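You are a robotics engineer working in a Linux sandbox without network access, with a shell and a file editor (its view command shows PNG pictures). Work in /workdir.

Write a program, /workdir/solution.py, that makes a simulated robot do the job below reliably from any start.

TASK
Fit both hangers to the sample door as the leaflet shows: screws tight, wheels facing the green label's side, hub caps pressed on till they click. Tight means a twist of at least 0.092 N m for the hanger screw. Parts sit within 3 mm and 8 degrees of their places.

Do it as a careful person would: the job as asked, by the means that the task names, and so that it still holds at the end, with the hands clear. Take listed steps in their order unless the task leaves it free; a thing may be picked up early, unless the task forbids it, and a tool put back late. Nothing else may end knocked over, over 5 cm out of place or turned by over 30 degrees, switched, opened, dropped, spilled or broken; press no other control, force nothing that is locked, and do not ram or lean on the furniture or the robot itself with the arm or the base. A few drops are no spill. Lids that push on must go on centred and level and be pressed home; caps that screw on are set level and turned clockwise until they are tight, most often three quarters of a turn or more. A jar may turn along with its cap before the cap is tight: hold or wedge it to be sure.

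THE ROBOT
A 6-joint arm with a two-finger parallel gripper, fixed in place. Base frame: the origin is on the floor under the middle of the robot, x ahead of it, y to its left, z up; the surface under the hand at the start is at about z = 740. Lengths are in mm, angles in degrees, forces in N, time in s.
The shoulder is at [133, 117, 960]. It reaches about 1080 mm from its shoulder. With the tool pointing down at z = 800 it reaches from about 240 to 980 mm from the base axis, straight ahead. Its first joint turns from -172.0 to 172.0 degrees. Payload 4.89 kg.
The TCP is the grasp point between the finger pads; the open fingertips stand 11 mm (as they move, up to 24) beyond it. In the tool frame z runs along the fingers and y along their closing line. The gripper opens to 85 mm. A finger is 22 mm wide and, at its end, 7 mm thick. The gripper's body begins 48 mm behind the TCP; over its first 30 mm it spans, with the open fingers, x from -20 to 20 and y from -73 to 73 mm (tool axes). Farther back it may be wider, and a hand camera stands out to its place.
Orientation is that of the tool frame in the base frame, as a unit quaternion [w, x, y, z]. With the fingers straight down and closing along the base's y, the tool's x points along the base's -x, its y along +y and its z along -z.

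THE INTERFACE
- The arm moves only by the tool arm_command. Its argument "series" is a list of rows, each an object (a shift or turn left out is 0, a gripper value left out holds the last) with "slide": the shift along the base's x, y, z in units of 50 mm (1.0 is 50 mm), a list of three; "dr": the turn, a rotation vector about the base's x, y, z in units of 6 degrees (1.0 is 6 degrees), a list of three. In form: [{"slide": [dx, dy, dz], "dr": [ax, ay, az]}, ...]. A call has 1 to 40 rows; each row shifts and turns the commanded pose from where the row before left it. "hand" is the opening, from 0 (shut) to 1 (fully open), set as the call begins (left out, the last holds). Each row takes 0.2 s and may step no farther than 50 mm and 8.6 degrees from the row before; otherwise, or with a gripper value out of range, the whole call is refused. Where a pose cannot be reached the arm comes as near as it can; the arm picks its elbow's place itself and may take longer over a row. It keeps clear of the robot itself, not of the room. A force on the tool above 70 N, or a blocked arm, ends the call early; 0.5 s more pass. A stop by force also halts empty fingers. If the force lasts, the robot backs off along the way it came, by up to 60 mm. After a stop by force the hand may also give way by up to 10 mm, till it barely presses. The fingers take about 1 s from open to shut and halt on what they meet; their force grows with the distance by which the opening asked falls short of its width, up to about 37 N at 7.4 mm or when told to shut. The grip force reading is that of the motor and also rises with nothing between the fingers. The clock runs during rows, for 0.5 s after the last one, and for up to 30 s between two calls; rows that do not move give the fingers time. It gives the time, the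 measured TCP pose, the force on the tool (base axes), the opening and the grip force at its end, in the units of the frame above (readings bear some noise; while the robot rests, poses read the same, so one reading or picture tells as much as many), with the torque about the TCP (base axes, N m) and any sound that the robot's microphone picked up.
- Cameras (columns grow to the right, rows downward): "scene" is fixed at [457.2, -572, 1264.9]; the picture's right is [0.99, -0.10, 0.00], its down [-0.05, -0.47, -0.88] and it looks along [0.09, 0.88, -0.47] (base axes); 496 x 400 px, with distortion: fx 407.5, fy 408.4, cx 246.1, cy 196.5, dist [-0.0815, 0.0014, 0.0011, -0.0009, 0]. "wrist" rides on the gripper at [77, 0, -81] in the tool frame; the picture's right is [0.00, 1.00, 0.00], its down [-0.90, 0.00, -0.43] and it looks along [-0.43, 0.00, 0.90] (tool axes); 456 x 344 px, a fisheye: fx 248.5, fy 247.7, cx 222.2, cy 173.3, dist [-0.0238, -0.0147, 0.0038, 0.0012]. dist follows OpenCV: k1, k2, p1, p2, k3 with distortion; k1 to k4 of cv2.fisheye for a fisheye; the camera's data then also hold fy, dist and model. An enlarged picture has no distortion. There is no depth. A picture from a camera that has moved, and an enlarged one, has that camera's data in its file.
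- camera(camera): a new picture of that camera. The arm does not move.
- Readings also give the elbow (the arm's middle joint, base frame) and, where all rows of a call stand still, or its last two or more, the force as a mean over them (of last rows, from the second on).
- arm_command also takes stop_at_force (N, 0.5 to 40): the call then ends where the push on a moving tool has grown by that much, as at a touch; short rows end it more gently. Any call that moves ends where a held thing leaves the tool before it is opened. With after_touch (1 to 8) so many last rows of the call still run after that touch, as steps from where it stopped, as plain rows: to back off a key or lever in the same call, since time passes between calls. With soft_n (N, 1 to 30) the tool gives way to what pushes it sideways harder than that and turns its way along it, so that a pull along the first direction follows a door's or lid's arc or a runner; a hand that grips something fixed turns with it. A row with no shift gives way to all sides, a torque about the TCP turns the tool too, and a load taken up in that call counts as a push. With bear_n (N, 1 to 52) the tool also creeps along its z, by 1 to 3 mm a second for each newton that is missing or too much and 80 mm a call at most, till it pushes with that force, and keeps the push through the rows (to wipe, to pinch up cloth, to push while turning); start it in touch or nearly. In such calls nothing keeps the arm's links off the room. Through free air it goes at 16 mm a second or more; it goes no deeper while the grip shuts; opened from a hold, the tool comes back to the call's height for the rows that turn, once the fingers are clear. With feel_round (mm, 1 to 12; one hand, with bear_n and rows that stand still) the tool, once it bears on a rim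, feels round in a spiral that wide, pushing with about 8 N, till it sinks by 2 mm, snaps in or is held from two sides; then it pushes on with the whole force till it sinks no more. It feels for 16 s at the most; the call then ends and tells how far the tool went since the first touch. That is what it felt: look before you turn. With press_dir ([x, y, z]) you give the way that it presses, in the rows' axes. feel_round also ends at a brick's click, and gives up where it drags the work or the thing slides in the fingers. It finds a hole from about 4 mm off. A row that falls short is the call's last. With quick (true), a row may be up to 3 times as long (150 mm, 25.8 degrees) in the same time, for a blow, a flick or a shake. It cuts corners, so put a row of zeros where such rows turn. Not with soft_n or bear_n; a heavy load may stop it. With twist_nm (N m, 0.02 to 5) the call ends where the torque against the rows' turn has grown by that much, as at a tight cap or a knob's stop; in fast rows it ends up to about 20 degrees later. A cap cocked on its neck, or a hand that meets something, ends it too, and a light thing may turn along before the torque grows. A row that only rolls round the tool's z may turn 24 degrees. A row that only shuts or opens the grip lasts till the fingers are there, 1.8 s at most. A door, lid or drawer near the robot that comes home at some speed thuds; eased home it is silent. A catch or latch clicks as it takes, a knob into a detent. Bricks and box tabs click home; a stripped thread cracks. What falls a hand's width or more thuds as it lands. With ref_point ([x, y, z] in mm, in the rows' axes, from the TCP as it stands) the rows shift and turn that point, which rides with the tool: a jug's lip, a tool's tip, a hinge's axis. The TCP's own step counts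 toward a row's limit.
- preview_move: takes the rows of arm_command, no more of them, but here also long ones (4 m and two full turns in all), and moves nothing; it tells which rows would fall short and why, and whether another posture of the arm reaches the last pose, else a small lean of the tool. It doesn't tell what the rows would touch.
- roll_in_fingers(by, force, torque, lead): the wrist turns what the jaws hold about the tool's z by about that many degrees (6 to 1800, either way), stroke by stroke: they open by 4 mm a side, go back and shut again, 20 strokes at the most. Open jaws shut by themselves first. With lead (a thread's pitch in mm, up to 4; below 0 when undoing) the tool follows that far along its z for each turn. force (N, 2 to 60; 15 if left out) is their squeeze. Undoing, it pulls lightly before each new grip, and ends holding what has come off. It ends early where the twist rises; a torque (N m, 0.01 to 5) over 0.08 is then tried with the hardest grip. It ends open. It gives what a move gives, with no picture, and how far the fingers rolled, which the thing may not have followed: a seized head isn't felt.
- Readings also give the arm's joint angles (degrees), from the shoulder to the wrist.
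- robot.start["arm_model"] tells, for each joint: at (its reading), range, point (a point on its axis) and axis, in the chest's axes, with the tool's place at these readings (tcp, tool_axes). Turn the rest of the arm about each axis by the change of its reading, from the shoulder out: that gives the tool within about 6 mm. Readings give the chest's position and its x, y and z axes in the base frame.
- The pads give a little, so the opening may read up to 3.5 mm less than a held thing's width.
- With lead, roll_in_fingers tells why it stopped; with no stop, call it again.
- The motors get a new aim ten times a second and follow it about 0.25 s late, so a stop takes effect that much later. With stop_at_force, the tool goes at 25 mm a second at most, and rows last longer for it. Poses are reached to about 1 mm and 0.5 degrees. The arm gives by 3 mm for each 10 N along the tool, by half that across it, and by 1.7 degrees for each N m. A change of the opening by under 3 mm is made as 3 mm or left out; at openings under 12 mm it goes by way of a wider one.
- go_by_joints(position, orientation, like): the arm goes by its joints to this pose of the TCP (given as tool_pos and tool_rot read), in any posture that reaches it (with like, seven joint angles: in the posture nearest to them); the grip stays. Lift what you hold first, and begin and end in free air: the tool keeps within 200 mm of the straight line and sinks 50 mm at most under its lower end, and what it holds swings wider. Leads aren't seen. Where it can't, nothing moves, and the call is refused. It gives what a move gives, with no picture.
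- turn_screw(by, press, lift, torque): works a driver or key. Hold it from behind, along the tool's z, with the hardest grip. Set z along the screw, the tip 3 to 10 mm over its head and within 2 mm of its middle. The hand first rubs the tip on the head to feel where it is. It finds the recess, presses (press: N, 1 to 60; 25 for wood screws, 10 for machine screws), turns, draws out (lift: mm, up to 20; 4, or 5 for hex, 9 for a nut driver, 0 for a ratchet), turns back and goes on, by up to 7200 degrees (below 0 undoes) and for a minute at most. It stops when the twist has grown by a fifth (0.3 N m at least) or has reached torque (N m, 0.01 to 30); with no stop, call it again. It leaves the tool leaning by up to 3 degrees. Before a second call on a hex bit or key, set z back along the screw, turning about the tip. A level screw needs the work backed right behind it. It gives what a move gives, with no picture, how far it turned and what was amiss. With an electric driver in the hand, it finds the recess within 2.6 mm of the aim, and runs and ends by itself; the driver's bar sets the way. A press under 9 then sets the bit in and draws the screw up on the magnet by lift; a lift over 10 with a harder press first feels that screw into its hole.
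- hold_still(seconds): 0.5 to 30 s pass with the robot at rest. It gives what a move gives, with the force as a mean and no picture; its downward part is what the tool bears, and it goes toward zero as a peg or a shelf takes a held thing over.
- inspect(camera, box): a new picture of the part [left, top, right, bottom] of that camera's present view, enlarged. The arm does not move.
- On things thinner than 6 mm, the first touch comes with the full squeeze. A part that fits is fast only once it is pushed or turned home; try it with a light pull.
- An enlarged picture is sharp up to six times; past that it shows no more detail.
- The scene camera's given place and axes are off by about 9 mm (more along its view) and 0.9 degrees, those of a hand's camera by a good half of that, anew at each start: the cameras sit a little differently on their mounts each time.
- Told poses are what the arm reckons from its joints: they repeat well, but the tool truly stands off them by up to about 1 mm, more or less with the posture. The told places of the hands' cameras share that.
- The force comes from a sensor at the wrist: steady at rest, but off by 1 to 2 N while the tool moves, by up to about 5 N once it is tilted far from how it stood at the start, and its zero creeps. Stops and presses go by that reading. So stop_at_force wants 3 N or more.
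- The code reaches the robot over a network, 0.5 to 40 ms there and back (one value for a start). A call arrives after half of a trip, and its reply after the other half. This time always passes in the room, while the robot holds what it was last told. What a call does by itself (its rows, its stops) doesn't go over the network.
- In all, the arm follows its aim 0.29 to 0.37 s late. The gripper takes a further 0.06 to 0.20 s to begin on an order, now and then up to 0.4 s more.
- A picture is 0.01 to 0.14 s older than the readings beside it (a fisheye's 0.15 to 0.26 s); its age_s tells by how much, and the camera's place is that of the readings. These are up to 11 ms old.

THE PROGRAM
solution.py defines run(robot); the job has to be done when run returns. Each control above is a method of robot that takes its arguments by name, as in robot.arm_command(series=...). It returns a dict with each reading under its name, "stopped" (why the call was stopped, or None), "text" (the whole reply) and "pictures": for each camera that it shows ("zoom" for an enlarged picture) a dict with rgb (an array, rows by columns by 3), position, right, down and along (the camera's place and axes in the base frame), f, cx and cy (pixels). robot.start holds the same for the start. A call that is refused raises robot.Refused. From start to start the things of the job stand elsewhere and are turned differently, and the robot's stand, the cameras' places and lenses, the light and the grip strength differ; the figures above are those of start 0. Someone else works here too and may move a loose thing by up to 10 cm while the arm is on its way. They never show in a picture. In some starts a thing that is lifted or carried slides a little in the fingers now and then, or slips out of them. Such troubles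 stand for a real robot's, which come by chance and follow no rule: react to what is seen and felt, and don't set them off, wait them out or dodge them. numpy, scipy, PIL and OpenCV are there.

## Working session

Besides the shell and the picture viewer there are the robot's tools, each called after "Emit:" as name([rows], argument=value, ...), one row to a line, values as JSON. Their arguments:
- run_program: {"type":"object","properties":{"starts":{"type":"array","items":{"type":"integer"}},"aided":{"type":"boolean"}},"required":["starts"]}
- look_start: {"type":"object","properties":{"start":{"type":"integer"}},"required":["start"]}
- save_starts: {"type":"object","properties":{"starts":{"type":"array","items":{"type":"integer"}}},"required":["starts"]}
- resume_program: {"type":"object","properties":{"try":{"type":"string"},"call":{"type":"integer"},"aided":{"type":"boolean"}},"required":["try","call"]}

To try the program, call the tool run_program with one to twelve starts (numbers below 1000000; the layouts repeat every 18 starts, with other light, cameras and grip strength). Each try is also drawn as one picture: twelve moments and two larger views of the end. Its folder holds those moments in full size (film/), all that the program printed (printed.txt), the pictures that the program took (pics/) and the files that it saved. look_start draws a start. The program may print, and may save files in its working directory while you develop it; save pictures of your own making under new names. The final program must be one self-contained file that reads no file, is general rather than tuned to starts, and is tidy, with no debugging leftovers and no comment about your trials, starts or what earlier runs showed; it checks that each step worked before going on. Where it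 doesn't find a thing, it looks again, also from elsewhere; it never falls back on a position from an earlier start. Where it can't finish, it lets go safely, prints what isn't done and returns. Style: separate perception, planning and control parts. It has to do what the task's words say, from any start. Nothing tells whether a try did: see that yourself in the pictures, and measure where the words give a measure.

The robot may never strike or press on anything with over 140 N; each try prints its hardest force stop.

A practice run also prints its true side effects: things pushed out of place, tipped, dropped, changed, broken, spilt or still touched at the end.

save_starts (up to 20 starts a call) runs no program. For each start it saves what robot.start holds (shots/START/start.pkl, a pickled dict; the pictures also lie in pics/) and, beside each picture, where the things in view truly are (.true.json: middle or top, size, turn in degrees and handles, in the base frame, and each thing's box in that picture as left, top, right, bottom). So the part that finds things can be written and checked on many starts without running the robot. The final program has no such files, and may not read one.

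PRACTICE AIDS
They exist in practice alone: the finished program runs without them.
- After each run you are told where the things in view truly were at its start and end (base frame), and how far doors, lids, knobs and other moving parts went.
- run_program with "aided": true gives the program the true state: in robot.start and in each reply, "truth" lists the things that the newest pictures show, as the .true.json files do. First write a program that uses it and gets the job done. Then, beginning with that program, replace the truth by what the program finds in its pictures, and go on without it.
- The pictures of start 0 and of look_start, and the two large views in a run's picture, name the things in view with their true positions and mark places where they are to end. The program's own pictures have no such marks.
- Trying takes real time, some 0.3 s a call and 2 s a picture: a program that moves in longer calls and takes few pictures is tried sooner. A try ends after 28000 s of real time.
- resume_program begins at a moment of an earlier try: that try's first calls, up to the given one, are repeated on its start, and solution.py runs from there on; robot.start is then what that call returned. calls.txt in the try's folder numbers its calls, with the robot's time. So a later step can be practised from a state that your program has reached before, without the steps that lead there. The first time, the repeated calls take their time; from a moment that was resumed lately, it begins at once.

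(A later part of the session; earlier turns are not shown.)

```bash
cd /workdir && cat src/e_plan.py src/e_qgrasp.py
```

```text
# =====================================================================================
# Planning: the arm's joints, clearances and routes
# =====================================================================================

class Kinematics:
    """Closed-form joints of the arm, elbow up and wrist as at the start."""

    def __init__(self, start):
        model = start["arm_model"]
        chest, axes = np.array(start["chest position"]), np.array(model["axis"])
        points = np.array(model["point"]) + chest
        self.foot = points[0]
        self.offsets = (points - self.foot) @ axes[1]
        flat = points - self.offsets[:, None] * axes[1]
        self.upper, self.fore = norm(flat[3] - flat[1]), norm(flat[4] - flat[3])
        self.neck = float((points[5] - points[6]) @ axes[5])
        self.hand = float((model["tcp"] + chest - points[5]) @ axes[6])
        self.limits = np.delete(np.array(model["range"]), 2, axis=0)

    def joints(self, poses):
        """Joint angles for each pose; not a number where it is out of reach."""
        tool_x, tool_z = poses[:, :3, 0], poses[:, :3, 2]
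        centre = poses[:, :3, 3] - self.hand * tool_z - self.foot
        with np.errstate(invalid="ignore", divide="ignore"):
            q1 = np.arctan2(centre[:, 1], centre[:, 0]) - np.arcsin(self.offsets[5] / np.hypot(*centre[:, :2].T))
            out, side = np.c_[np.cos(q1), np.sin(q1), 0 * q1], np.c_[-np.sin(q1), np.cos(q1), 0 * q1]
            roll = np.arcsin(-(tool_z * side).sum(1))
            pitch = np.arctan2(-(tool_z * out).sum(1), -tool_z[:, 2])
            neck = np.cos(pitch)[:, None] * out - np.sin(pitch)[:, None] * Z
            wrist = centre - self.neck * neck
            r, z = (wrist * out).sum(1), wrist[:, 2]
            q3 = np.arccos((r * r + z * z - self.upper ** 2 - self.fore ** 2) / (2 * self.upper * self.fore))
            q2 = np.arctan2(r, z) - np.arctan2(self.fore * np.sin(q3), self.upper + self.fore * np.cos(q3))
            q6 = np.arctan2((tool_x * np.cross(neck, tool_z)).sum(1), -(tool_x * neck).sum(1))
        return np.degrees(np.c_[q1, q2, q3, q2 + q3 - pitch, roll + np.pi / 2, q6])

    @staticmethod
    def wrist_axes(q):
        return axis_turns(Z, q[:, 0]) @ axis_turns(Y, q[:, 1] + q[:, 2] - q[:, 3])

    def orientation(self, q):
        return self.wrist_axes(q) @ axis_turns(-X, q[:, 4] - 90) @ DOWN @ axis_turns(Z, q[:, 5])

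    def slack(self, q):
        """How many degrees each posture keeps from joint limits and from awkward postures."""
        room = np.minimum(q - self.limits[:, 0], self.limits[:, 1] - q).min(1)
        elbow_at_body = 2 * np.maximum(24 - q[:, 0], q[:, 1] + 13)
        awkward = np.min([q[:, 2] - 15, q[:, 4] - 15, 160 - q[:, 2], q[:, 3] + 20, 250 - q[:, 3], elbow_at_body], axis=0)
        return np.nan_to_num(np.minimum(room, awkward), nan=-90)

    def links(self, q):
        """Two sets of boxes: round the upper arm and the forearm, and round two wrist housings."""
        turn = axis_turns(Z, q[:, 0])
        upper, fore, wrist = turn @ axis_turns(Y, q[:, 1]), turn @ axis_turns(Y, q[:, 1] + q[:, 2]), self.wrist_axes(q)
        elbow = self.foot + self.upper * upper[:, :, 2]
        end, side = elbow + self.fore * fore[:, :, 2], turn[:, :, 1]
        limbs = [(self.foot + elbow) / 2 + self.offsets[1] * side, (elbow + end) / 2 + self.offsets[3] * side]
        housings = [end + 30 * side, end + self.offsets[5] * side + 15 * wrist[:, :, 0]]
        return ((np.stack(limbs, 1), np.stack([upper, fore], 1), [(60, 65, self.upper / 2 + 60), (48, 55, self.fore / 2 + 42)]),
                (np.stack(housings, 1), np.stack([wrist, wrist], 1), [(45, 75, 45), (75, 45, 45)]))


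class Planner:
    """Finds poses and routes that keep clear of what stands in the room."""

    def __init__(self, kinematics, bench):
        self.kinematics, self.bench = kinematics, bench
        self.zones = {"stand": Boxes.round(box((-300, 175), 200, (0, 810)), box((-100, 190), 200, (810, 1030)))}

    def obstacles(self, without=()):
        """The zones to keep out of and the things on the bench, but for the given zone names and things."""
        zones = [boxes for name, boxes in self.zones.items() if name not in without]
        return Boxes.join(*zones, *(thing.boxes for thing in self.bench.things if thing not in without))

    def slack(self, poses):
        return self.kinematics.slack(self.kinematics.joints(np.reshape(poses, (-1, 4, 4))))

    def clearance(self, poses, body, without=(), table_margin=0.0, least_slack=2.0):
        """For each tool pose, the least gap between the arm with this body and the room; negative out of reach."""
        poses = np.reshape(poses, (-1, 4, 4))
        q = self.kinematics.joints(poses)
        ok = self.kinematics.slack(q) > least_slack
        out = np.full(len(poses), -99.0)
        if not ok.any():
            return out
        poses, n = poses[ok], int(ok.sum())
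        centres = np.einsum("nij,bj->nbi", poses[:, :3, :3], body.centres) + poses[:, None, :3, 3]
        hand = centres, poses[:, None, :3, :3] @ body.axes, body.halves
        (limbs, wrist), least = self.kinematics.links(q[ok]), []
        for (centres, axes, halves), skip, spare in ((hand, without, 0), (limbs, ("stand",), 8), (wrist, (), 8)):
            halves = np.broadcast_to(halves, centres.shape)
            gaps = self.obstacles(skip).gaps(centres.reshape(-1, 3), axes.reshape(-1, 3, 3), halves.reshape(-1, 3))
            height = centres[..., 2] - (np.abs(axes[..., 2, :]) * halves).sum(2) - self.bench.table
            least += [gaps.reshape(n, -1).min(1) - spare, height.min(1) - spare + (0 if spare else table_margin)]
        out[ok] = np.min(least, axis=0)
        return out

    def line(self, A, B, step=10.0):
        """Poses from A to B: the TCP on a straight line, the tool turned so that no joint passes its end."""
        qa, qb = self.kinematics.joints(np.array([A, B]))
        if not np.isfinite([qa, qb]).all():
            return np.array([blend(A, B, t) for t in np.linspace(0, 1, 2 + int(norm(B[:3, 3] - A[:3, 3]) / step))])
        direct = norm(turn_vector(B @ inv(A)))
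        around = norm(np.r_[(qb - qa)[4], (qb - qa)[5] - (qb - qa)[0], (qb - qa)[1:4] @ [1, 1, -1]])
        t = np.linspace(0, 1, 2 + int(max(norm(B[:3, 3] - A[:3, 3]), 3.9 * max(direct, around)) / step))[:, None]
        poses = np.tile(np.eye(4), (len(t), 1, 1))
        poses[:, :3, 3] = A[:3, 3] + t * (B[:3, 3] - A[:3, 3])
        if around < 150 and around < 1.3 * direct + 15:
            poses[:, :3, :3] = Rotation.from_rotvec(t * np.radians(turn_vector(B @ inv(A)))).as_matrix() @ A[:3, :3]
            if self.smooth(poses) and self.slack(poses).min() > 2:
                return poses
        poses[:, :3, :3] = self.kinematics.orientation(qa + t * (qb - qa))
        return poses

    def smooth(self, poses):
        q = self.kinematics.joints(poses)
        return bool(np.isfinite(q).all() and np.abs(np.diff(q, axis=0)).max() < 20)

    def ways(self, A, B):
        """Lists of corner poses between A and B, the lowest and shortest first."""
        def raised(T, z):
            return pose([*T[:2, 3], max(z, T[2, 3])], T[:3, :3])

        def upright(T, z):
            q = self.kinematics.joints(T[None])
            q[:, 3], q[:, 4], q[:, 5] = q[:, 1] + q[:, 2], 90, np.clip(q[:, 5], -120, 120)
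            return pose([*T[:2, 3], z], self.kinematics.orientation(np.nan_to_num(q))[0])

        yield []
        top = max(A[2, 3], B[2, 3])
        heights = [top] + [z for z in self.bench.table + np.array([90, 130, 170, 210, 260, 310, 370, 440, 520]) if z > top + 10]
        for z in heights:
            yield [raised(A, z), raised(B, z)]
            yield [raised(A, z), pose(raised(B, z)[:3, 3], A[:3, :3]), raised(B, z)]
            yield [raised(A, z), pose(raised(A, z)[:3, 3], B[:3, :3]), raised(B, z)]
        for z in heights:
            yield [raised(A, z), upright(A, z), upright(B, z), raised(B, z)]
            backs = [shifted(T, -60 * T[:3, 2]) for T in (A, B)]
            yield [backs[0], raised(backs[0], z), raised(backs[1], z), backs[1]]
            yield [backs[0], upright(backs[0], z), upright(backs[1], z), backs[1]]

    def low_ways(self, A, B):
        """Lists of corner poses that stay as low as A till they are near B."""
        run, facing = (A - B)[:3, 3] * [1, 1, 0], self.bench.door[:3, 1]
        yawed = rot(Z, heading(B[:3, 1]) - heading(A[:3, 1])) @ A[:3, :3]
        for back, side, R in itertools.product((40, 70, 110), (unit(run), facing * np.sign(run @ facing)), (yawed, A[:3, :3])):
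            if B[2, 3] > A[2, 3] + 30 and norm(run) > back:
                foot = np.r_[(B[:3, 3] + back * side)[:2], A[2, 3]]
                for top in (B[:3, :3], R):
                    yield [pose(foot, R), pose([*foot[:2], B[2, 3]], top)]

    @staticmethod
    def search(A, B, clear):
        """Lists of corner poses between A and B, found by growing a random tree from each end."""
        chance, trees = np.random.default_rng(0), ([[A]], [[B]])
        for i in range(400):
            mine, other = trees[i % 2], trees[1 - i % 2]
            branch = mine[chance.integers(len(mine))]
            step = small_pose(chance.choice([20, 50, 120]) * chance.normal([0, 0, 0.6, 0, 0, 0], [1, 1, 0.7, 0.1, 0.1, 0.3]))
            T = pose(branch[-1][:3, 3] + step[:3, 3], step[:3, :3] @ branch[-1][:3, :3])
            if not clear(branch[-1], T):
                continue
            mine.append(branch + [T])
            for rest in sorted(other, key=lambda tip: norm((tip[-1] - T)[:2, 3]) - 2 * tip[-1][2, 3] + 60 * chance.normal())[:2]:
                if clear(T, rest[-1]):
                    stops, corners = (branch + [T] + rest[::-1])[::1 - 2 * (i % 2)], [A]
                    for here, ahead in zip(stops[1:], stops[2:]):
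                        corners += [here] * (not clear(corners[-1], ahead))
                    yield corners[1:]

    def routes(self, A, B, body, low=False):
        """Clear routes from A to B, each a list of straight legs (arrays of poses); low ones first if so asked.

        They may come as near to things as their ends are, close to those ends."""
        least_slack = min(2.0, self.slack(A)[0] - 1)
        ends = self.clearance([A, B], body, least_slack=least_slack)
        if ends[1] < 0:
            return
        for margin, ways in [(14, self.low_ways)] * low + [(14, self.ways), (14, None), (6, self.ways), (6, None)]:
            def clear(start, end):
                leg = self.line(start, end)
                away = np.linalg.norm(leg[:, None, :3, 3] - np.array([A, B])[:, :3, 3], axis=2)
                wanted = np.minimum(margin, (ends + margin / 100 * np.maximum(away - 30, 0)).min(1)) - 0.6
                return self.smooth(leg) and (self.clearance(leg, body, least_slack=least_slack) >= wanted).all()

            for corners in ways(A, B) if ways else self.search(A, B, clear):
                stops = [A] + [T for before, T in zip([A] + corners, corners + [B]) if not np.allclose(before, T, atol=1e-3)]
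                if all(clear(*pair) for pair in zip(stops, stops[1:])):
                    yield [self.line(*pair) for pair in zip(stops, stops[1:])]

    def viewpoints(self, point, radius, distance, mount, body, now, wish=Z, without=(), margin=18.0):
        """Tool poses with a free view of a ball, the best first. wish: the direction to look from."""
        sides = [Z] + [rot(Z, a) @ rot(Y, t) @ Z for t in (12, 24, 36, 48, 60, 75) for a in range(0, 360, 30 if t < 30 else 20)]
        sides = np.array([unit(wish)] + sides)
        rim = point + np.vstack([ring(radius, 0, n=6), [0, 0, 0]])
        cameras, costs, screens = [], [], self.obstacles(("unknown", "litter", "walls", *without))
        for side in sides:
            for farther in (1.0, 1.25, 1.55, 1.9):
                eye = point + distance * farther * side
                hidden = screens.hide(rim, eye)
                cameras += [pose(eye, swing(Z, side) @ DOWN)] * bool(not hidden[-1])
                costs += [angle_between(side, wish) / 14 + 4 * (farther - 1) + 0.8 * hidden.sum()] * bool(not hidden[-1])
        rolls = np.array([turned(Z, a) @ inv(mount) for a in range(0, 360, 20)])
        poses = (np.reshape(cameras, (-1, 1, 4, 4)) @ rolls).reshape(-1, 4, 4)
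        q = self.kinematics.joints(poses)
        slack = self.kinematics.slack(q)
        effort = np.nan_to_num(np.abs(q - self.kinematics.joints(now[None]))).max(1)
        costs = np.repeat(costs, len(rolls)) + effort / 130 + np.maximum(25 - slack, 0) / 10 + 2 * (1 + poses[:, 2, 2])
        order = [i for i in np.argsort(costs) if slack[i] > 6]
        for first in range(0, len(order), 200):
            batch = poses[order[first:first + 200]]
            yield from batch[self.clearance(batch, body) > margin]


# =====================================================================================
# Planning: how to hold a part
# =====================================================================================

HOVER, STANDOFF, WITHDRAW, POKE_STANDOFF = 50.0, 22.0, 35.0, 14.0
PAD_GAP, PAD_BITE, FAIR_HOLD = 0.9, 10.0, 5.0
LEANS, ROUGH_LEANS = (0, 12, 24, 31, 38, 45, 52), (0, 6, 12, 18, 25, 33, 42)
LAYING_LEANS = (-33, 60)  # with the camera below and above the fingers

# G: the part's pose in the tool frame; gap: the height of the pads' lowest corner over the table.
Hold = namedtuple("Hold", "G grip opening gap cost rough")
Shove = namedtuple("Shove", "T shift on_top")


def pad_places(lean, height, anywhere):
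    """Where on a leaning pad, from its lower edge and from its tip, a point at that height may be pinched; with costs."""
    sin, cos = np.sin(np.radians(lean)), np.cos(np.radians(lean))
    sides = [min(11, height / (2 * sin)) if lean else 11] + [3.5, 18.5] * (anywhere or not lean)
    places = [(side, min((height - side * sin) / cos, PAD_BITE), 0.5 * (i > 0)) for i, side in enumerate(sides)]
    return [place for place in places if place[1] > 1.5]


def true_grips(part):
    """The grips of a part's kind that have a level closing line as it lies, with their costs."""
    grips = {}
    for (rank, grip), twin, sign in itertools.product(enumerate(part.kind.grips), part.kind.twins, (1, -1)):
        grip = Grip(carry(twin, grip.centre), sign * twin[:3, :3] @ grip.axis, grip.width)
        if abs(part.T[2, :3] @ grip.axis) < 0.05:
            grips.setdefault((rank, *grip.axis.round(2)), (grip, 1.5 * rank))
    return list(grips.values())


def rough_grips(part):
    """Grips from all sides, good only for lifting a part out of a tight place, with their costs."""
    points, grips = carry(part.T, part.shape.points), []
    height = part.bottom + min(7.0, 0.7 * np.ptp(points[:, 2]))
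    for yaw in range(0, 360, 10):
        across, axis = rot(Z, yaw).T[:2]
        span = (points[np.abs((points - part.middle) @ across) < 12] - part.middle) @ axis
        centre, width = [*(part.middle + axis * (span.min() + span.max()) / 2)[:2], height], 2 * np.ceil(np.ptp(span) / 2)
        grips.append((Grip(carry(inv(part.T), centre), axis @ part.T[:3, :3], width), width / 20))
    return grips


def brushes(part, W, opening):
    """Whether the open fingers would brush a part as they come down round it to that pose."""
    fingers = Boxes.round(*finger_solids(opening))
    swept = Boxes.join(*(fingers.at(shifted(W, [0, 0, z])) for z in range(0, 30, 4)))
    return part.boxes.gaps(swept.centres, swept.axes, swept.halves).min() < 2


class Grasper:
    """Chooses holds that are free both where a part lies and where it is to go."""

    def __init__(self, planner):
        self.planner, self.bench = planner, planner.bench

    def awkwardness(self, poses):
        return np.maximum(20 - self.planner.slack(poses), 0) / 12

    def tool_poses(self, part, rough):
        """Tool poses for all ways to pinch a part: pose, grip, gap and cost."""
        leans, best_lean = (ROUGH_LEANS, 0) if rough else (LEANS, part.kind.lean)
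        for (grip, cost), lean, camera_low in itertools.product(rough_grips(part) if rough else true_grips(part), leans, (False, True)):
            centre, axis = carry(part.T, grip.centre), part.T[:3, :3] @ grip.axis
            R = rot(Z, heading(axis) - 90) @ rot(Y, lean) @ DOWN @ rot(Z, 180 * camera_low)
            height = centre[2] - part.bottom
            for side, depth, extra in pad_places(lean, height - PAD_GAP, rough) if lean or not camera_low else ():
                on_pad = np.array([(side - 11) * (-1 if camera_low else 1), 0, finger_reach(grip.width) - depth])
                gap = height - side * np.sin(np.radians(lean)) - depth * np.cos(np.radians(lean))
                W = pose(centre - R @ on_pad, R)
                if rough or part.kind.round or not brushes(part, W, grip.width + 7):
                    yield W, grip, gap, cost + abs(lean - best_lean) / 12 + 2.0 * camera_low + extra

    def holds(self, part, former=None, rough=False):
        """The holds that the hand can reach where the part lies, the best first."""
        options, holds, lifts = list(self.tool_poses(part, rough)), [], (2 * part.astray, HOVER / 2, HOVER)
        beneath = [thing for thing in self.bench.loose if part.astray and thing.kind not in BYSTANDERS and thing.gap(part.middle) < 3]
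        for width, spare in itertools.product({option[1].width for option in options}, (12, 7)):
            chosen = [option for option in options if option[1].width == width]
            poses, opening = np.array([option[0] for option in chosen]), float(np.clip(width + spare, 15, 85))
            body, without = hand_boxes(opening, width), ("litter", part, former, *beneath)
            room = np.min([self.planner.clearance(pose([0, 0, z]) @ poses, body, without, 6) for z in lifts], axis=0)
            costs = np.maximum(5 - room, 0) / 2 + self.awkwardness(poses) + 1.2 * (spare < 10)
            holds += [Hold(inv(W) @ part.T, grip, opening, gap, cost + more, rough)
                      for (W, grip, gap, cost), more, free in zip(chosen, costs, room) if free > 1]
        return sorted(holds, key=lambda hold: hold.cost)

    def goals(self, site, hold, least_room=0.6):
        """The poses for a held part at its site that leave the hand free, with their costs, the best first."""
        homes = self.bench.door @ site.place @ np.array(site.kind.twins)
        poses, way = homes @ inv(hold.G), self.bench.door[:3, :3] @ site.way
        fine = np.flatnonzero(poses[:, 2, 2] < 0.2)
        homes, poses = homes[fine], poses[fine]
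        outside, withdrawn = poses.copy(), poses @ pose([0, 0, -WITHDRAW])
        outside[:, :3, 3] -= way * (site.depth + STANDOFF)
        body = hand_boxes(hold.opening, hold.grip.width)
        room = np.min([self.planner.clearance(each, body) for each in (poses, outside, withdrawn)], axis=0)
        costs = np.maximum(4 - room, 0) / 3 + self.awkwardness(poses) + 2 * (1 + poses[:, 2, 2])
        return [(homes[i], costs[i]) for i in np.argsort(costs) if room[i] > least_room]

    def direct_holds(self, part, site, former=None):
        """The holds with which a part can go straight to its site, the best first."""
        known, rated = {}, []
        for hold in self.holds(part, former):
            G = hold.G
            key = hold.opening, *(np.r_[G[:3, 2], G[:3, 3]] if part.kind.round else G.ravel()).round(1)
            if key not in known:
                known[key] = self.goals(site, hold)[:1]
            rated += [hold._replace(cost=hold.cost + cost) for _, cost in known[key]]
        return sorted(rated, key=lambda hold: hold.cost)

    def pokes(self, point, way, now):
        """Tool poses that have the foremost edge of the shut fingertips at a point, the best first."""
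        level = abs(way[2]) < 0.5
        sides = [unit(np.cross(way, Z))] if level else [rot(Z, a) @ X for a in range(0, 360, 30)]
        poses = []
        for side, lean, sign in itertools.product(sides, (38, 50, 62, 74) if level else (20,), (1, -1)):
            z = rot(side, -lean) @ way
            R = np.c_[np.cross(sign * side, z), sign * side, z]
            poses.append(pose(point - R @ [11 * np.sign(R[:, 0] @ way), 0, finger_reach(0)], R))
        poses = np.array(poses)
        room = self.planner.clearance(pose(-way * POKE_STANDOFF) @ poses, hand_boxes(0))
        costs = self.awkwardness(poses) + np.array([norm(turn_vector(W @ inv(now))) for W in poses]) / 40
        return [poses[i] for i in np.argsort(costs) if room[i] > 2]

    @staticmethod
    def laying(kind, hold, rest):
        """How a held part can be brought to lie that way with the hand above it, or None.

        Gives its pose when let go, how far it has to drop, and how it then tips by itself; only the usual rest allows for that."""
        pads = np.vstack(finger_solids(hold.grip.width))
        for most_tilt, twin in itertools.product((0, 32) if rest is kind.rests[0] else (0,), kind.twins):
            W = rest @ twin @ inv(hold.G)
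            lean = np.degrees(np.arctan2(W[2, 0], -W[2, 2]))
            tilt = np.clip(lean, *LAYING_LEANS) - lean
            if abs(W[2, 1]) < 0.05 and abs(tilt) <= most_tilt:
                lying = Grasper.as_it_lies(Thing(kind.shape, W @ turned(Y, tilt) @ hold.G, kind))
                drop = max(0.0, 0.5 - carry(lying @ inv(hold.G), pads)[:, 2].min())
                if drop < 16:
                    return lying, drop, inv(lying) @ rest @ twin
        return None

    @staticmethod
    def as_it_lies(part):
        """A part's pose with its middle over the origin and its lowest point at that height."""
        return shifted(part.T, -np.r_[part.middle[:2], part.bottom])

    @staticmethod
    def aslant(shape, hold):
        """A held part's pose, leaning so far that it topples when it is let go."""
        W = turned(Y, 55) @ pose(R=DOWN)
        points = carry(W, np.vstack([carry(hold.G, shape.corners), *finger_solids(hold.grip.width)]))
        return shifted(W @ hold.G, -points[points[:, 2].argmin()])

    def set_downs(self, hold, lying, drop, spots):
        """Poses for a held part on free spots, the best first."""
        places = np.array([pose([*spot[:2], self.bench.table], rot(Z, yaw)) @ lying for spot in spots for yaw in range(0, 360, 30)])
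        poses, body = pose([0, 0, drop]) @ places @ inv(hold.G), hand_boxes(hold.opening, hold.grip.width)
        room = np.min([self.planner.clearance(pose([0, 0, z]) @ poses, body, ("litter",), 12) for z in (0, HOVER)], axis=0)
        costs = self.awkwardness(poses) + np.repeat(np.arange(len(spots)), 12) / 10
        return [places[i] for i in np.argsort(costs) if room[i] > 7]

    def room(self, points, without=()):
        """How far points on the table are from the things there and from the bounds of the table's front half."""
        x, y, _ = carry(inv(self.bench.door), points).T
        bounds = [480 - np.abs(x), y + 190, WORK_SPACE[:, 1].max() - 30 - y]
        return np.min(bounds + [thing.gap(points) for thing in self.bench.things if thing not in without], axis=0)

    def free_spots(self, near, without=()):
        """Spots on the table in front of the door with much room round them, the nearest first."""
        cells = self.bench.cells()
        cells = cells[carry(inv(self.bench.door), cells)[:, 1] > 0]
        spots = []
        for cell in cells[np.argsort(np.linalg.norm(cells - near, axis=1) / 12 - np.minimum(self.room(cells, without), 80))]:
            spots += [cell] * (len(spots) < 8 and all(norm(cell - spot) > 50 for spot in spots))
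        return spots

    def staging(self, part, site):
        """A hold, a place and a drop for laying a part anew, so that it gets nearer to a good hold for its site."""
        kind, spots = part.kind, self.free_spots(part.middle, (part,))
        present = int(np.argmax([max(rest[2, :3] @ (part.T @ twin)[2, :3] for twin in kind.twins) for rest in kind.rests]))
        holds = self.holds(part)
        for rank, rest in enumerate(kind.rests[:present + 1]):
            layings = filter(lambda pair: pair[1], ((hold, self.laying(kind, hold, rest)) for hold in holds))
            for hold, (lying, drop, fall) in itertools.islice(layings, 0, 60, 3):
                for T in self.set_downs(hold, lying, drop, spots)[:60:5]:
                    if self.promising(Thing(kind.shape, T @ fall, kind), kind.rests[:rank], site, part):
                        return hold, T, drop
        return None

    def promising(self, part, better_rests, site, former):
        """Whether a part lying so could go on to its site, or be laid in a better way."""
        holds = self.holds(part, former) if better_rests else ()
        return (any(self.laying(part.kind, hold, rest) for hold in holds for rest in better_rests)
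                or any(hold.cost < FAIR_HOLD for hold in self.direct_holds(part, site, former)))

    def ways_out(self, part, moved):
        """Shifts over the table that give a part more room, with their costs; the moved things go along."""
        others = self.planner.obstacles(("litter", *moved))
        for azimuth, length in itertools.product(range(0, 360, 15), (30, 50, 75)):
            d = rot(Z, azimuth) @ X * length
            swept = [part.boxes.at(pose(d * t)) for t in np.linspace(0, 1, 7)]
            gaps = [others.gaps(boxes.centres, boxes.axes, boxes.halves).min() for boxes in swept]
            gain = np.diff(np.minimum(self.room(np.array([part.middle, part.middle + d]), moved), 70))[0]
            if min(gaps) > min(gaps[0], 3) - 0.5 and gain > 8:
                yield d, -gain / 10

    def shoves(self, part, along=()):
        """Ways to bring a part into the open with the shut fingers, behind it or on top of it; the best first."""
        corners, moved = carry(part.T, part.shape.corners) - part.middle, (part, *along)
        top = part.middle + corners[corners[:, 2] > corners[:, 2].max() - 0.5].mean(0)
        pads, height = box(11, 7.5, (finger_reach(0) - 12, finger_reach(0))), top[2] - part.bottom
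        shoves, costs = [], []
        for (d, cost), yaw, lean, flip in itertools.product(self.ways_out(part, moved), range(0, 360, 30), (0, 12, 18, 30, 45), (0, 180)):
            R, way = self.bench.door[:3, :3] @ rot(Z, yaw) @ rot(Y, lean) @ DOWN @ rot(Z, flip), unit(d)
            low, high = sorted((R @ [x * bool(lean), 0, finger_reach(0)] for x in (-10.5, 10.5)), key=lambda edge: edge[2])
            back = 3 + ((pads @ R.T - low) @ way).max() - (corners @ way).min()
            behind = np.r_[(part.middle - back * way)[:2], part.bottom + 1.8]
            contacts = [(behind - low, 0), (top - low, height / 4)] + [(top - high, 1 + height / 4)] * bool(0 < (high - low)[2] < height - 2)
            shoves += [Shove(pose(p, R), d + 4 * way, extra > 0) for p, extra in contacts]
            costs += [cost + lean / 30 + flip / 180 + extra for _, extra in contacts]
        poses, shifts = np.reshape([s.T for s in shoves], (-1, 4, 4)), np.reshape([s.shift for s in shoves], (-1, 3))
        free, room = np.arange(len(shoves)), np.full(len(shoves), np.inf)
        for t, z in ((0, 0), (0, HOVER / 2), (0, HOVER), (0.33, 0), (0.67, 0), (1, 0), (1, HOVER)):
            stage = poses[free]
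            stage[:, :3, 3] += t * shifts[free] + z * Z
            room[free] = np.minimum(room[free], self.planner.clearance(stage, hand_boxes(0), ("litter", *(moved if t else [part])), 6))
            free = free[room[free] > 1]
        costs = np.array(costs)[free] + np.maximum(5 - room[free], 0) / 2 + self.awkwardness(poses[free])
        return [shoves[i] for i in free[np.argsort(costs)]]
```

```bash
cd /workdir && cat src/f_control.py src/g_scout.py
```

```text
# =====================================================================================
# Control: the arm and its camera
# =====================================================================================

GIVE = np.diag([0.15, 0.15, 0.3])  # mm for each N, in the tool frame


class Setback(Exception):
    """A step did not work out. The weight tells for how many tries that counts."""

    def __init__(self, why, weight=1):
        super().__init__(why)
        self.weight = weight


class Arm:
    """Moves by absolute poses and keeps the newest readings."""

    def __init__(self, robot):
        self.robot, self.now = robot, robot.start
        self.resting, self.sounds = True, []
        self.chance = np.random.default_rng(1)

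    @property
    def T(self):
        w, x, y, z = self.now["tool_rot"]
        return pose(self.now["tool_pos"], Rotation.from_quat([x, y, z, w]).as_matrix())

    @property
    def p(self):
        return np.array(self.now["tool_pos"], float)

    @property
    def opening(self):
        return self.now["opening"]

    @property
    def force(self):
        return np.array(self.now.get("mean force", self.now["contact_force"]), float)

    def ask(self, control, **arguments):
        try:
            return getattr(self.robot, control)(**arguments)
        except self.robot.Refused as why:
            raise Setback(f"the robot refused a call ({why})") from why

    def call(self, control, **arguments):
        self.now = self.ask(control, **arguments)
        self.resting = control == "hold_still"
        self.sounds += [line for line in self.now["text"].split("\n") if line.startswith("heard")]
        return self.now

    def heard(self, *sounds):
        return any(sound in line for sound in sounds for line in self.sounds)

    def rest(self):
        if not self.resting:
            self.call("hold_still", seconds=0.5)

    @staticmethod
    def rows(A, B, step=40.0, turn_step=8.3):
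        d, w = B[:3, 3] - A[:3, 3], turn_vector(B[:3, :3] @ A[:3, :3].T)
        n = int(max(1, np.ceil(norm(d) / step - 0.01), np.ceil(norm(w) / turn_step)))
        return [{"slide": (d / n / 50).tolist(), "dr": (w / n / 6).tolist()}] * n

    def send(self, rows, **options):
        """Run the rows; returns why they were stopped, or None."""
        for i in range(0, len(rows), 40):
            if self.call("arm_command", series=rows[i:i + 40], **options)["stopped"]:
                break
        return self.now["stopped"]

    def reaches(self, poses):
        """Whether the robot itself sees no hindrance on the way through these poses."""
        poses = [self.T, *poses[:-1:len(poses) // 38 + 1], poses[-1]]
        rows = [row for A, B in zip(poses, poses[1:]) for row in self.rows(A, B, np.inf, np.inf)]
        return "short" not in self.ask("preview_move", series=rows)["text"]

    def go(self, *targets, step=30.0, **options):
        poses = [self.T, *targets]
        return self.send([row for A, B in zip(poses, poses[1:]) for row in self.rows(A, B, step)], **options)

    def shift(self, d, step=10.0, **options):
        return self.send(self.rows(np.eye(4), pose(d), step), **options)

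    def set_opening(self, mm):
        self.send([{}], hand=float(np.clip(mm / 85, 0, 1)))

    def settle(self, T, way, point=(0, 0, 0), tolerance=0.3):
        """Bring a point of the tool frame exactly to its place, across the way of approach.

        The joints skip very small steps, so each correction rides on a short move out and back."""
        for i in range(12):
            error = carry(T, point) - carry(self.T, point)
            askew, allowed = turn_vector(T @ inv(self.T)), tolerance + 0.02 * i
            if norm(error - (error @ way) * way) < allowed and abs(error @ way) < 0.9 and norm(askew) < 1.7 * allowed:
                return
            askew *= (0.6 if norm(askew) < 1.2 else 1.0) * (norm(askew) > 1.4 * allowed)
            error -= np.cross(np.radians(askew), self.T[:3, :3] @ point)
            error *= 0.45 if norm(error) < 1.3 else 0.9
            out = 2.5 * self.chance.choice([-1.0, 1.0], 3)
            out += (-3.0 - out @ way) * way
            if self.send(self.rows(np.eye(4), small_pose(np.r_[out + error, askew])) + [{}] + self.rows(np.eye(4), pose(-out))):
                raise Setback("the hand met something")
        if norm(carry(T, point) - carry(self.T, point)) > 3:
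            raise Setback("the hand does not get to its place")

    def touch(self, way, distance, force=3.0, step=1.0):
        """Go along a way till something is felt, then rest. Returns whether something was."""
        stopped = self.shift(way * distance, step, stop_at_force=force)
        self.rest()
        return bool(stopped)


class Eye:
    """Takes enlarged pictures with the wrist camera."""

    def __init__(self, arm, start):
        self.arm, self.lens = arm, start["pictures"]["wrist"]
        self.told = inv(arm.T) @ camera_pose(self.lens)
        self.mount = self.told.copy()

    @property
    def sight(self):
        """The camera's mount, tipped to the part of its picture that the fingers leave free."""
        return self.mount @ turned(X, 10)

    def look(self, point, radius):
        """A view of the ball of that radius round the point."""
        self.arm.rest()
        local = carry(inv(self.arm.T @ self.mount), point)
        rim = lens_pixels(self.lens, local + ring(radius, 0, n=12) @ swing(Z, local).T)
        return self.look_box((rim.max(0) + rim.min(0)) / 2, max(38.0, np.ptp(rim, axis=0).max() / 2))

    def look_box(self, centre, half):
        self.arm.rest()
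        size = np.array(self.lens["rgb"].shape[1::-1])
        half = min(half, size.min() / 2)
        centre = np.clip(centre, half, size - half)
        bounds = [int(round(v)) for v in (*(centre - half), *(centre + half))]
        picture = self.arm.ask("inspect", camera="wrist", box=bounds)["pictures"]["zoom"]
        tool = pose(self.arm.p, camera_pose(picture)[:3, :3] @ self.told[:3, :3].T)
        return View(picture, tool, self.mount, hand_blockers(self.arm.opening, tool))

    def aimed(self, point, distance, R):
        """The tool pose, turned as R, that has the point on the camera's axis."""
        camera = pose(R=R) @ self.mount
        return pose(point - distance * camera[:3, 2] - camera[:3, 3], R)


class Rig:
    """The arm, its camera and what it holds (posed in the tool frame), moved along planned routes."""

    def __init__(self, robot):
        self.arm, self.bench = Arm(robot), Bench()
        self.eye = Eye(self.arm, robot.start)
        self.planner = Planner(Kinematics(robot.start), self.bench)
        self.held = None

    def body(self):
        hand = hand_boxes(self.arm.opening)
        return Boxes.join(hand, self.held.boxes) if self.held else hand

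    def travel(self, T, opening=None):
        """Go to a pose, slowly where things are near and low with a load, to arrive with that opening. Returns whether it can."""
        if opening and opening < self.arm.opening - 2:
            self.arm.set_opening(opening)
        for legs in itertools.islice(self.planner.routes(self.arm.T, T, self.body(), low=bool(self.held)), 20):
            poses = np.concatenate([[self.arm.T], *legs])
            if self.held and not self.bench.over_table(poses[:, :3, 3]) or legs and not self.arm.reaches(poses[1:]):
                continue
            rows = []
            for leg in legs:
                strides = np.clip(self.planner.clearance(leg, self.body()) // 11, 1, 3).astype(int)
                i = 0
                while i < len(leg) - 1:
                    j = min(i + strides[i:i + 4].min(), len(leg) - 1)
                    rows += self.arm.rows(leg[i], leg[j])
                    i = j
                rows.append({})
            if rows and (self.arm.send(rows) or norm(self.arm.p - T[:3, 3]) > 5):
                raise Setback("a move was cut short")
            if opening and opening > self.arm.opening + 1:
                self.arm.set_opening(opening)
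            return True
        return False

    def hover(self, T, opening=None):
        """Go to just above a pose. Returns whether the arm is there and could go down to the pose."""
        return self.travel(shifted(T, [0, 0, HOVER]), opening) and self.arm.reaches([T])

    def face(self, point, radius, distance, wish=Z, without=()):
        """Bring the camera to where it sees a ball. Returns whether there is such a place."""
        places = self.planner.viewpoints(point, radius, distance, self.eye.sight, self.body(), self.arm.T, wish, without)
        return any(self.travel(T) for T in itertools.islice(places, 0, 60, 5))

    def look(self, point, radius, but=(), loose=True):
        """A view that knows what may stand in its way, but for the given things and perhaps the loose parts."""
        view = self.eye.look(point, radius)
        things = [*self.bench.placed.values(), *(thing for thing in self.bench.loose if loose and thing.kind)]
        view.blockers += [(thing.shape, thing.T, 1.0 if thing in self.bench.loose else -0.5) for thing in things if thing not in but]
        if self.held and self.held not in but:
            view.blockers.append((self.held.shape, view.tool @ self.held.T, 1.0))
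        return view


# =====================================================================================
# Control: looking round
# =====================================================================================

TALLEST, LITTER = 275.0, 35.0


class Scout:
    """Takes the camera round and keeps the knowledge of the bench up to date."""

    def __init__(self, rig):
        self.rig, self.bench, self.zones = rig, rig.bench, rig.planner.zones
        self.tried = []

    def direction(self, x, y, z):
        """A direction given in the door's axes."""
        return self.bench.door[:3, :3] @ unit([x, y, z])

    def survey(self):
        """Find the door, the leaflet and the driver from high up, then calibrate the camera on the door."""
        rig, bench = self.rig, self.bench
        self.zones["unknown"] = Boxes.round(box((330, 1500), 1500, (TABLE, TABLE + TALLEST)))
        rig.arm.go(shifted(rig.arm.T, [0, 0, max(0.0, TABLE + 370 - rig.arm.p[2])]))
        self.set_door(self.seek_door())
        overviews = []
        self.seek_tall_things(overviews)
        del self.zones["unknown"]
        self.calibrate()
        for view in overviews:
            view.T = view.tool @ rig.eye.mount
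        self.note_tall_things(overviews)
        self.study_driver()

    def seek_door(self):
        rig = self.rig
        for reach, azimuth in itertools.product((470, 400, 560), (15, -25, 50, -60)):
            if not rig.travel(turned(Z, azimuth) @ pose([reach, 0, TABLE + 370], rot(Y, -20) @ DOWN)):
                continue
            for column in (0.49, 0.73, 0.25):
                centre = np.array(rig.eye.lens["rgb"].shape[1::-1]) * [column, 0.44]
                for guess in green_labels(rig.eye.look_box(centre, 85), TABLE):
                    door = find_door(rig.eye.look(carry(guess, [0, 0, -40]), 230), TABLE)
                    if door is not None:
                        return door
        raise Setback("the door is not to be seen")

    def set_door(self, T):
        self.bench.placed.update(door=Thing(DOOR, T, boxes=DOOR_BOXES), feet=Thing(DOOR_FEET, T))
        self.zones["walls"] = NO_GO.at(T)
        self.zones["litter"] = Boxes.round(WORK_SPACE * [1, 1, 0] + np.sign(WORK_SPACE) * [0, 0, LITTER] - [0, 0, DOOR_HEIGHT]).at(T)

    def seek_tall_things(self, views):
        for side, (x, y) in itertools.product((0.5, 0.1, 0.9), ((180, -180), (-200, -180), (0, -150), (-330, 0), (330, 0))):
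            spot = carry(self.bench.door, [x, y, -DOOR_HEIGHT])
            if self.rig.face(spot, 1, 620, self.direction(0, side, 1)):
                views.append(self.rig.look(spot, 420, but=[self.bench.placed.get(name) for name in ("leaflet", "block", "driver")]))
            if len(views) > 1 and self.note_tall_things(views):
                return
        raise Setback("the leaflet or the driver is not to be seen")

    def note_tall_things(self, views):
        """Place the leaflet and the driver as these views show them. Returns whether both show."""
        leaflet = find_leaflet(views, self.bench.door, self.bench.table)
        block = next((T for T in (find_driver(view, self.bench.table) for view in views[::-1]) if T is not None), None)
        if leaflet is not None:
            self.bench.placed["leaflet"] = Thing(LEAFLET, leaflet, boxes=LEAFLET_BOXES)
        if block is not None:
            self.set_driver(block, block @ IN_BLOCK)
        return leaflet is not None and block is not None

    def set_driver(self, block, driver):
        self.bench.placed.update(block=Thing(TOOL_BLOCK, block), driver=Thing(DRIVER, driver, boxes=DRIVER_BOXES))

    def calibrate(self):
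        """Fit the camera's mount, the door and the table's height to close views from many sides."""
        rig, door, views = self.rig, self.bench.placed["door"], []
        postures = ((0, -42, 170), (0, 25, 150), (75, 0, 190), (150, 10, 170), (-75, 0, 160), (-40, -25, 260), (40, -20, 200), (-140, 10, 200))
        for i, (yaw, lean, distance) in enumerate(postures):
            for x in RECESSES[::(-1) ** i]:
                spot = carry(door.T, [x, 0, 0])
                if len(views) < 11 and rig.travel(rig.eye.aimed(spot, distance, door.T[:3, :3] @ rot(Z, yaw - 90) @ rot(Y, lean) @ DOWN)):
                    views.append(rig.look(spot, 75, but=[door]))
        if len(views) < 5:
            raise Setback("the door cannot be seen from near")
        rig.eye.mount, T = calibrate(views, rig.eye.told, door.T)
        log('calibrated', len(views), (inv(rig.eye.told) @ rig.eye.mount)[:3, 3], T[:3, 3], turn_vector(T), np.array([edge_score([v], DOOR, T)[0] for v in views]))  #DBG
        self.bench.table = T[2, 3] - DOOR_HEIGHT
        self.set_door(pose(T[:3, 3], rot(Z, heading(T[:3, 0]))))

    def study_driver(self):
        """Look closely at the driver in its block, wherever near its last place it now stands."""
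        rig, bench = self.rig, self.bench
        for radius, side in ((150, (0, 0.5, 1)), (260, (0, 0.4, 1)), (260, (-0.5, 0.2, 1)), (400, (0.3, 0.3, 1))):
            both = [bench.placed["block"], bench.placed["driver"]]
            spot = carry(both[0].T, [0, 0, 120])
            if not rig.face(spot, 1, 230 + radius, self.direction(*side), both):
                continue
            view = rig.look(spot, radius, but=both)
            T = find_driver(view, bench.table)
            if T is not None:
                driver = fit_pose([view], DRIVER, T @ IN_BLOCK, (2, 2, 0, 0, 0, 2))
                view.blockers.append((DRIVER, driver, 0.5))
                self.set_driver(fit_pose([view], TOOL_BLOCK, T, (2, 2, 0, 0, 0, 2)), driver)
                log('driver', driver[:3, 3], heading(driver[:3, 0]), bench.placed['block'].T[:3, 3], heading(bench.placed['block'].T[:3, 0]))  #DBG
                return
        raise Setback("the driver is not to be seen")

    def seek_block(self):
        """Find the empty tool block again, wherever near its last place it now stands."""
        block = self.bench.placed["block"]
        for side in ((0, 0.4, 1), (-0.5, 0.2, 1)):
            if self.rig.face(block.middle, 1, 480, self.direction(*side), [block]):
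                T = find_block(self.rig.look(block.middle, 200, but=[block]), block.T, 120)
                if T is not None:
                    block.T = T
                    return

    def take_in(self, view):
        """Bring the list of loose things up to date with a view of the table."""
        bench = self.bench
        bare, things = split_table(view, bench.door, bench.table)
        scale = view.scale(view.on_level(view.size / 2, bench.table))
        for thing in list(bench.loose):
            own = view.silhouette(thing.shape, thing.T)
            if own.any() and bare[own].mean() > (0.2 if thing.kind else 0.6):
                if not thing.kind or slide_search([view], thing.shape, thing.T, X, Y, 2.5, 0.5)[1] < 0.42:
                    bench.forget(thing)
        for blob in pieces(things):
            for thing in bench.loose:
                blob &= ~view.silhouette(thing.shape, thing.T, 5 * scale)
            blob = thick(blob, 3.5 * scale)
            if blob.any():
                place, halves = footprint(view, blob, bench.table)
                if halves.min() > SLIVER:
                    self.examine(place[:3, 3], min(halves.max(), 100))

    def examine(self, spot, radius):
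        bench = self.bench
        found = things_at(self.rig.look(spot, radius + 45), spot, radius, bench.door, bench.table)
        for thing in found:
            bench.add(thing)
        log('examined', spot.round(), [(t.kind.name if t.kind else np.ptp(t.shape.corners, axis=0).round(), t.middle[:2].round()) for t in found])  #DBG

    def scan(self, near, enough, reach=np.inf, side=(0, 0.1, 1)):
        """Go over the table, outward from a place, till enough is found. Returns whether it is."""
        cells = self.bench.cells()
        cells = cells[np.linalg.norm((cells - near)[:, :2], axis=1) < reach]
        while len(cells) and not enough():
            first = cells[np.argmin(np.linalg.norm(cells - near, axis=1))]
            spot = first
            for _ in range(2):
                spot = cells[(np.linalg.norm(cells - spot, axis=1) < 190) & (np.linalg.norm(cells - first, axis=1) < 300)].mean(0)
            spot = cells[np.argmin(np.linalg.norm(cells - spot, axis=1))]
            seen = np.zeros(len(cells), bool)
            if self.rig.face(spot, 12, 440, self.direction(*side)):
                view = self.rig.look(spot, 200, loose=False)
                self.take_in(view)
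                seen = view.within(~view.covered(), cells) & view.inside(view.pixels(cells), 8)
            if seen.sum() < 4:
                seen |= np.linalg.norm(cells - spot, axis=1) < 60
            log('scan', carry(inv(self.bench.door), spot).round(), seen.sum(), len(cells))  #DBG
            cells = cells[~seen]
        return enough()

    def close_views(self, spot, radius, but=()):
        """A view of a ball from above and, if there is room, one from the side."""
        views = []
        for distance, side in ((290, (0, 0.1, 1)), (200, (0, 0.8, 1))):
            if not self.rig.face(spot, radius, distance, self.direction(*side), but):
                break
            if not views:
                self.take_in(self.rig.look(spot, 130, loose=False))
            views.append(self.rig.look(spot, radius + 15, but=but))
        return views

    def scan_astray(self, kind, near, enough, least, reach=np.inf):
        """Look for a part on the door and on or against other things. Returns whether one, or else enough, is found.

        A find counts less on a thing of unknown shape, and where one was tried before."""
        bench, door, best = self.bench, self.bench.door, (least, None)
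        places = [(door @ pose([x, 0, 3]), (50, 20)) for x in (-135, -45, 45, 135)]
        places += [(door @ pose([x, y, -DOOR_HEIGHT]), (42, 36)) for x in (-130, 130) for y in (-50, 50)]
        places += [(bench.placed["block"].T @ pose([0, 0, BLOCK_HEIGHT]), (35, 52))]
        places += [(pose([*thing.middle[:2], bench.table], rot(Z, heading(thing.T[:3, 0]))), np.ptp(thing.shape.corners, axis=0)[:2] / 2 + 10)
                   for thing in bench.loose if thing.kind is not kind]
        for place, halves in sorted(places, key=lambda pair: norm((pair[0][:3, 3] - near)[:2])):
            if enough() or best[0] > 0.52 or norm((place[:3, 3] - near)[:2]) > reach:
                break
            views = self.close_views(carry(place, [0, 0, 8]), max(halves) + kind.shape.radius / 2, bench.parts(None))
            if len(views) > 1 and not enough():
                score, T = find_astray(views, kind, place, np.minimum(halves, 70), bench)
                part = Thing(kind.shape, T, kind, astray=True)
                score -= 0.14 * any(thing.shape.radius > 50 and thing.gap(part.middle) < 3 for thing in bench.parts(None))
                score -= 0.04 * sum(norm(part.middle - spot) < 12 for spot in self.tried)
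                best = max(best, (score, part), key=lambda found: found[0])
        if best[1] is None or enough():
            return enough()
        bench.add(best[1])
        self.tried.append(best[1].middle)
        return True

    def seek(self, kind, near, count):
        """Search ever more widely till so many loose parts of a kind are known."""
        def enough():
            return len(self.bench.parts(kind)) >= count

        if self.scan(near, enough, 220) or self.scan_astray(kind, near, enough, 0.45, 160) or self.scan(near, enough):
            return
        for side, least in (((0.45, 0.3, 1), 0.38), ((-0.45, -0.1, 1), 0.3)):
            if self.scan_astray(kind, near, enough, least):
                return
            self.bench.forget(*self.bench.parts(None))
            if self.scan(near, enough, side=side):
                return

    def study(self, part):
        """Look at a loose part and its neighbours from near. Returns whether it is there."""
        views = self.close_views(part.middle, part.shape.radius, [part])
        T = find_lie(views, part.kind, part.middle, self.bench.table) if views and part in self.bench.loose else None
        if T is None:
            self.bench.forget(part)
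            return False
        part.T, part.troubles = T, part.troubles + 1
        return True

    def find(self, kind, near, count):
        """One of so many loose parts of a kind, freshly studied; one that has gone astray comes first."""
        self.bench.forget(*(part for part in self.bench.parts(kind) if part.astray or part.troubles > 3))
        for _ in range(6):
            self.seek(kind, near, count)
            parts = self.bench.parts(kind)
            if not parts:
                break
            part = min(parts, key=lambda thing: (not thing.astray, norm(thing.middle - near) + 300 * thing.troubles))
            near, count = part.middle, min(count, len(parts))
            if part.astray or self.study(part):
                return part
        raise Setback(f"no {kind.name} is to be seen", weight=4)

    def shortfall(self, site, beyond=0.0):
        """How far the part at a site stands short of its place, or None if it is not there. It may have gone so far beyond."""
        rig, shape, shorts = self.rig, site.kind.shape, []
        home, way = self.bench.door @ site.place, self.direction(*site.way)
        middle, own = carry(home, shape.middle), [self.bench.placed.get(site.name)]
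        for side in ((0, 1, 1), (0.7, 0.6, 1), (-0.7, 0.6, 1)):
            if rig.face(middle + [0, 0, shape.radius], 1, 180, self.direction(*side), own):
                view = rig.look(middle - way * site.depth / 2, shape.radius + site.depth / 2 + 8, but=own)
                T, score = find_fitted(view, shape, shifted(home, way * beyond), way, site.depth + beyond)
                shorts += [((carry(home, shape.corners) - carry(T, shape.corners)) @ way).max()] * int(score > 0.47)
                log('check', site.name, round(score, 2), 'short', np.array(shorts), (T - home)[:3, 3], turn_vector(T @ inv(home)), draw=(view, shape, T))  #DBG
                if shorts and shorts[-1] < site.leeway:
                    break
        return min(shorts, default=None)
```

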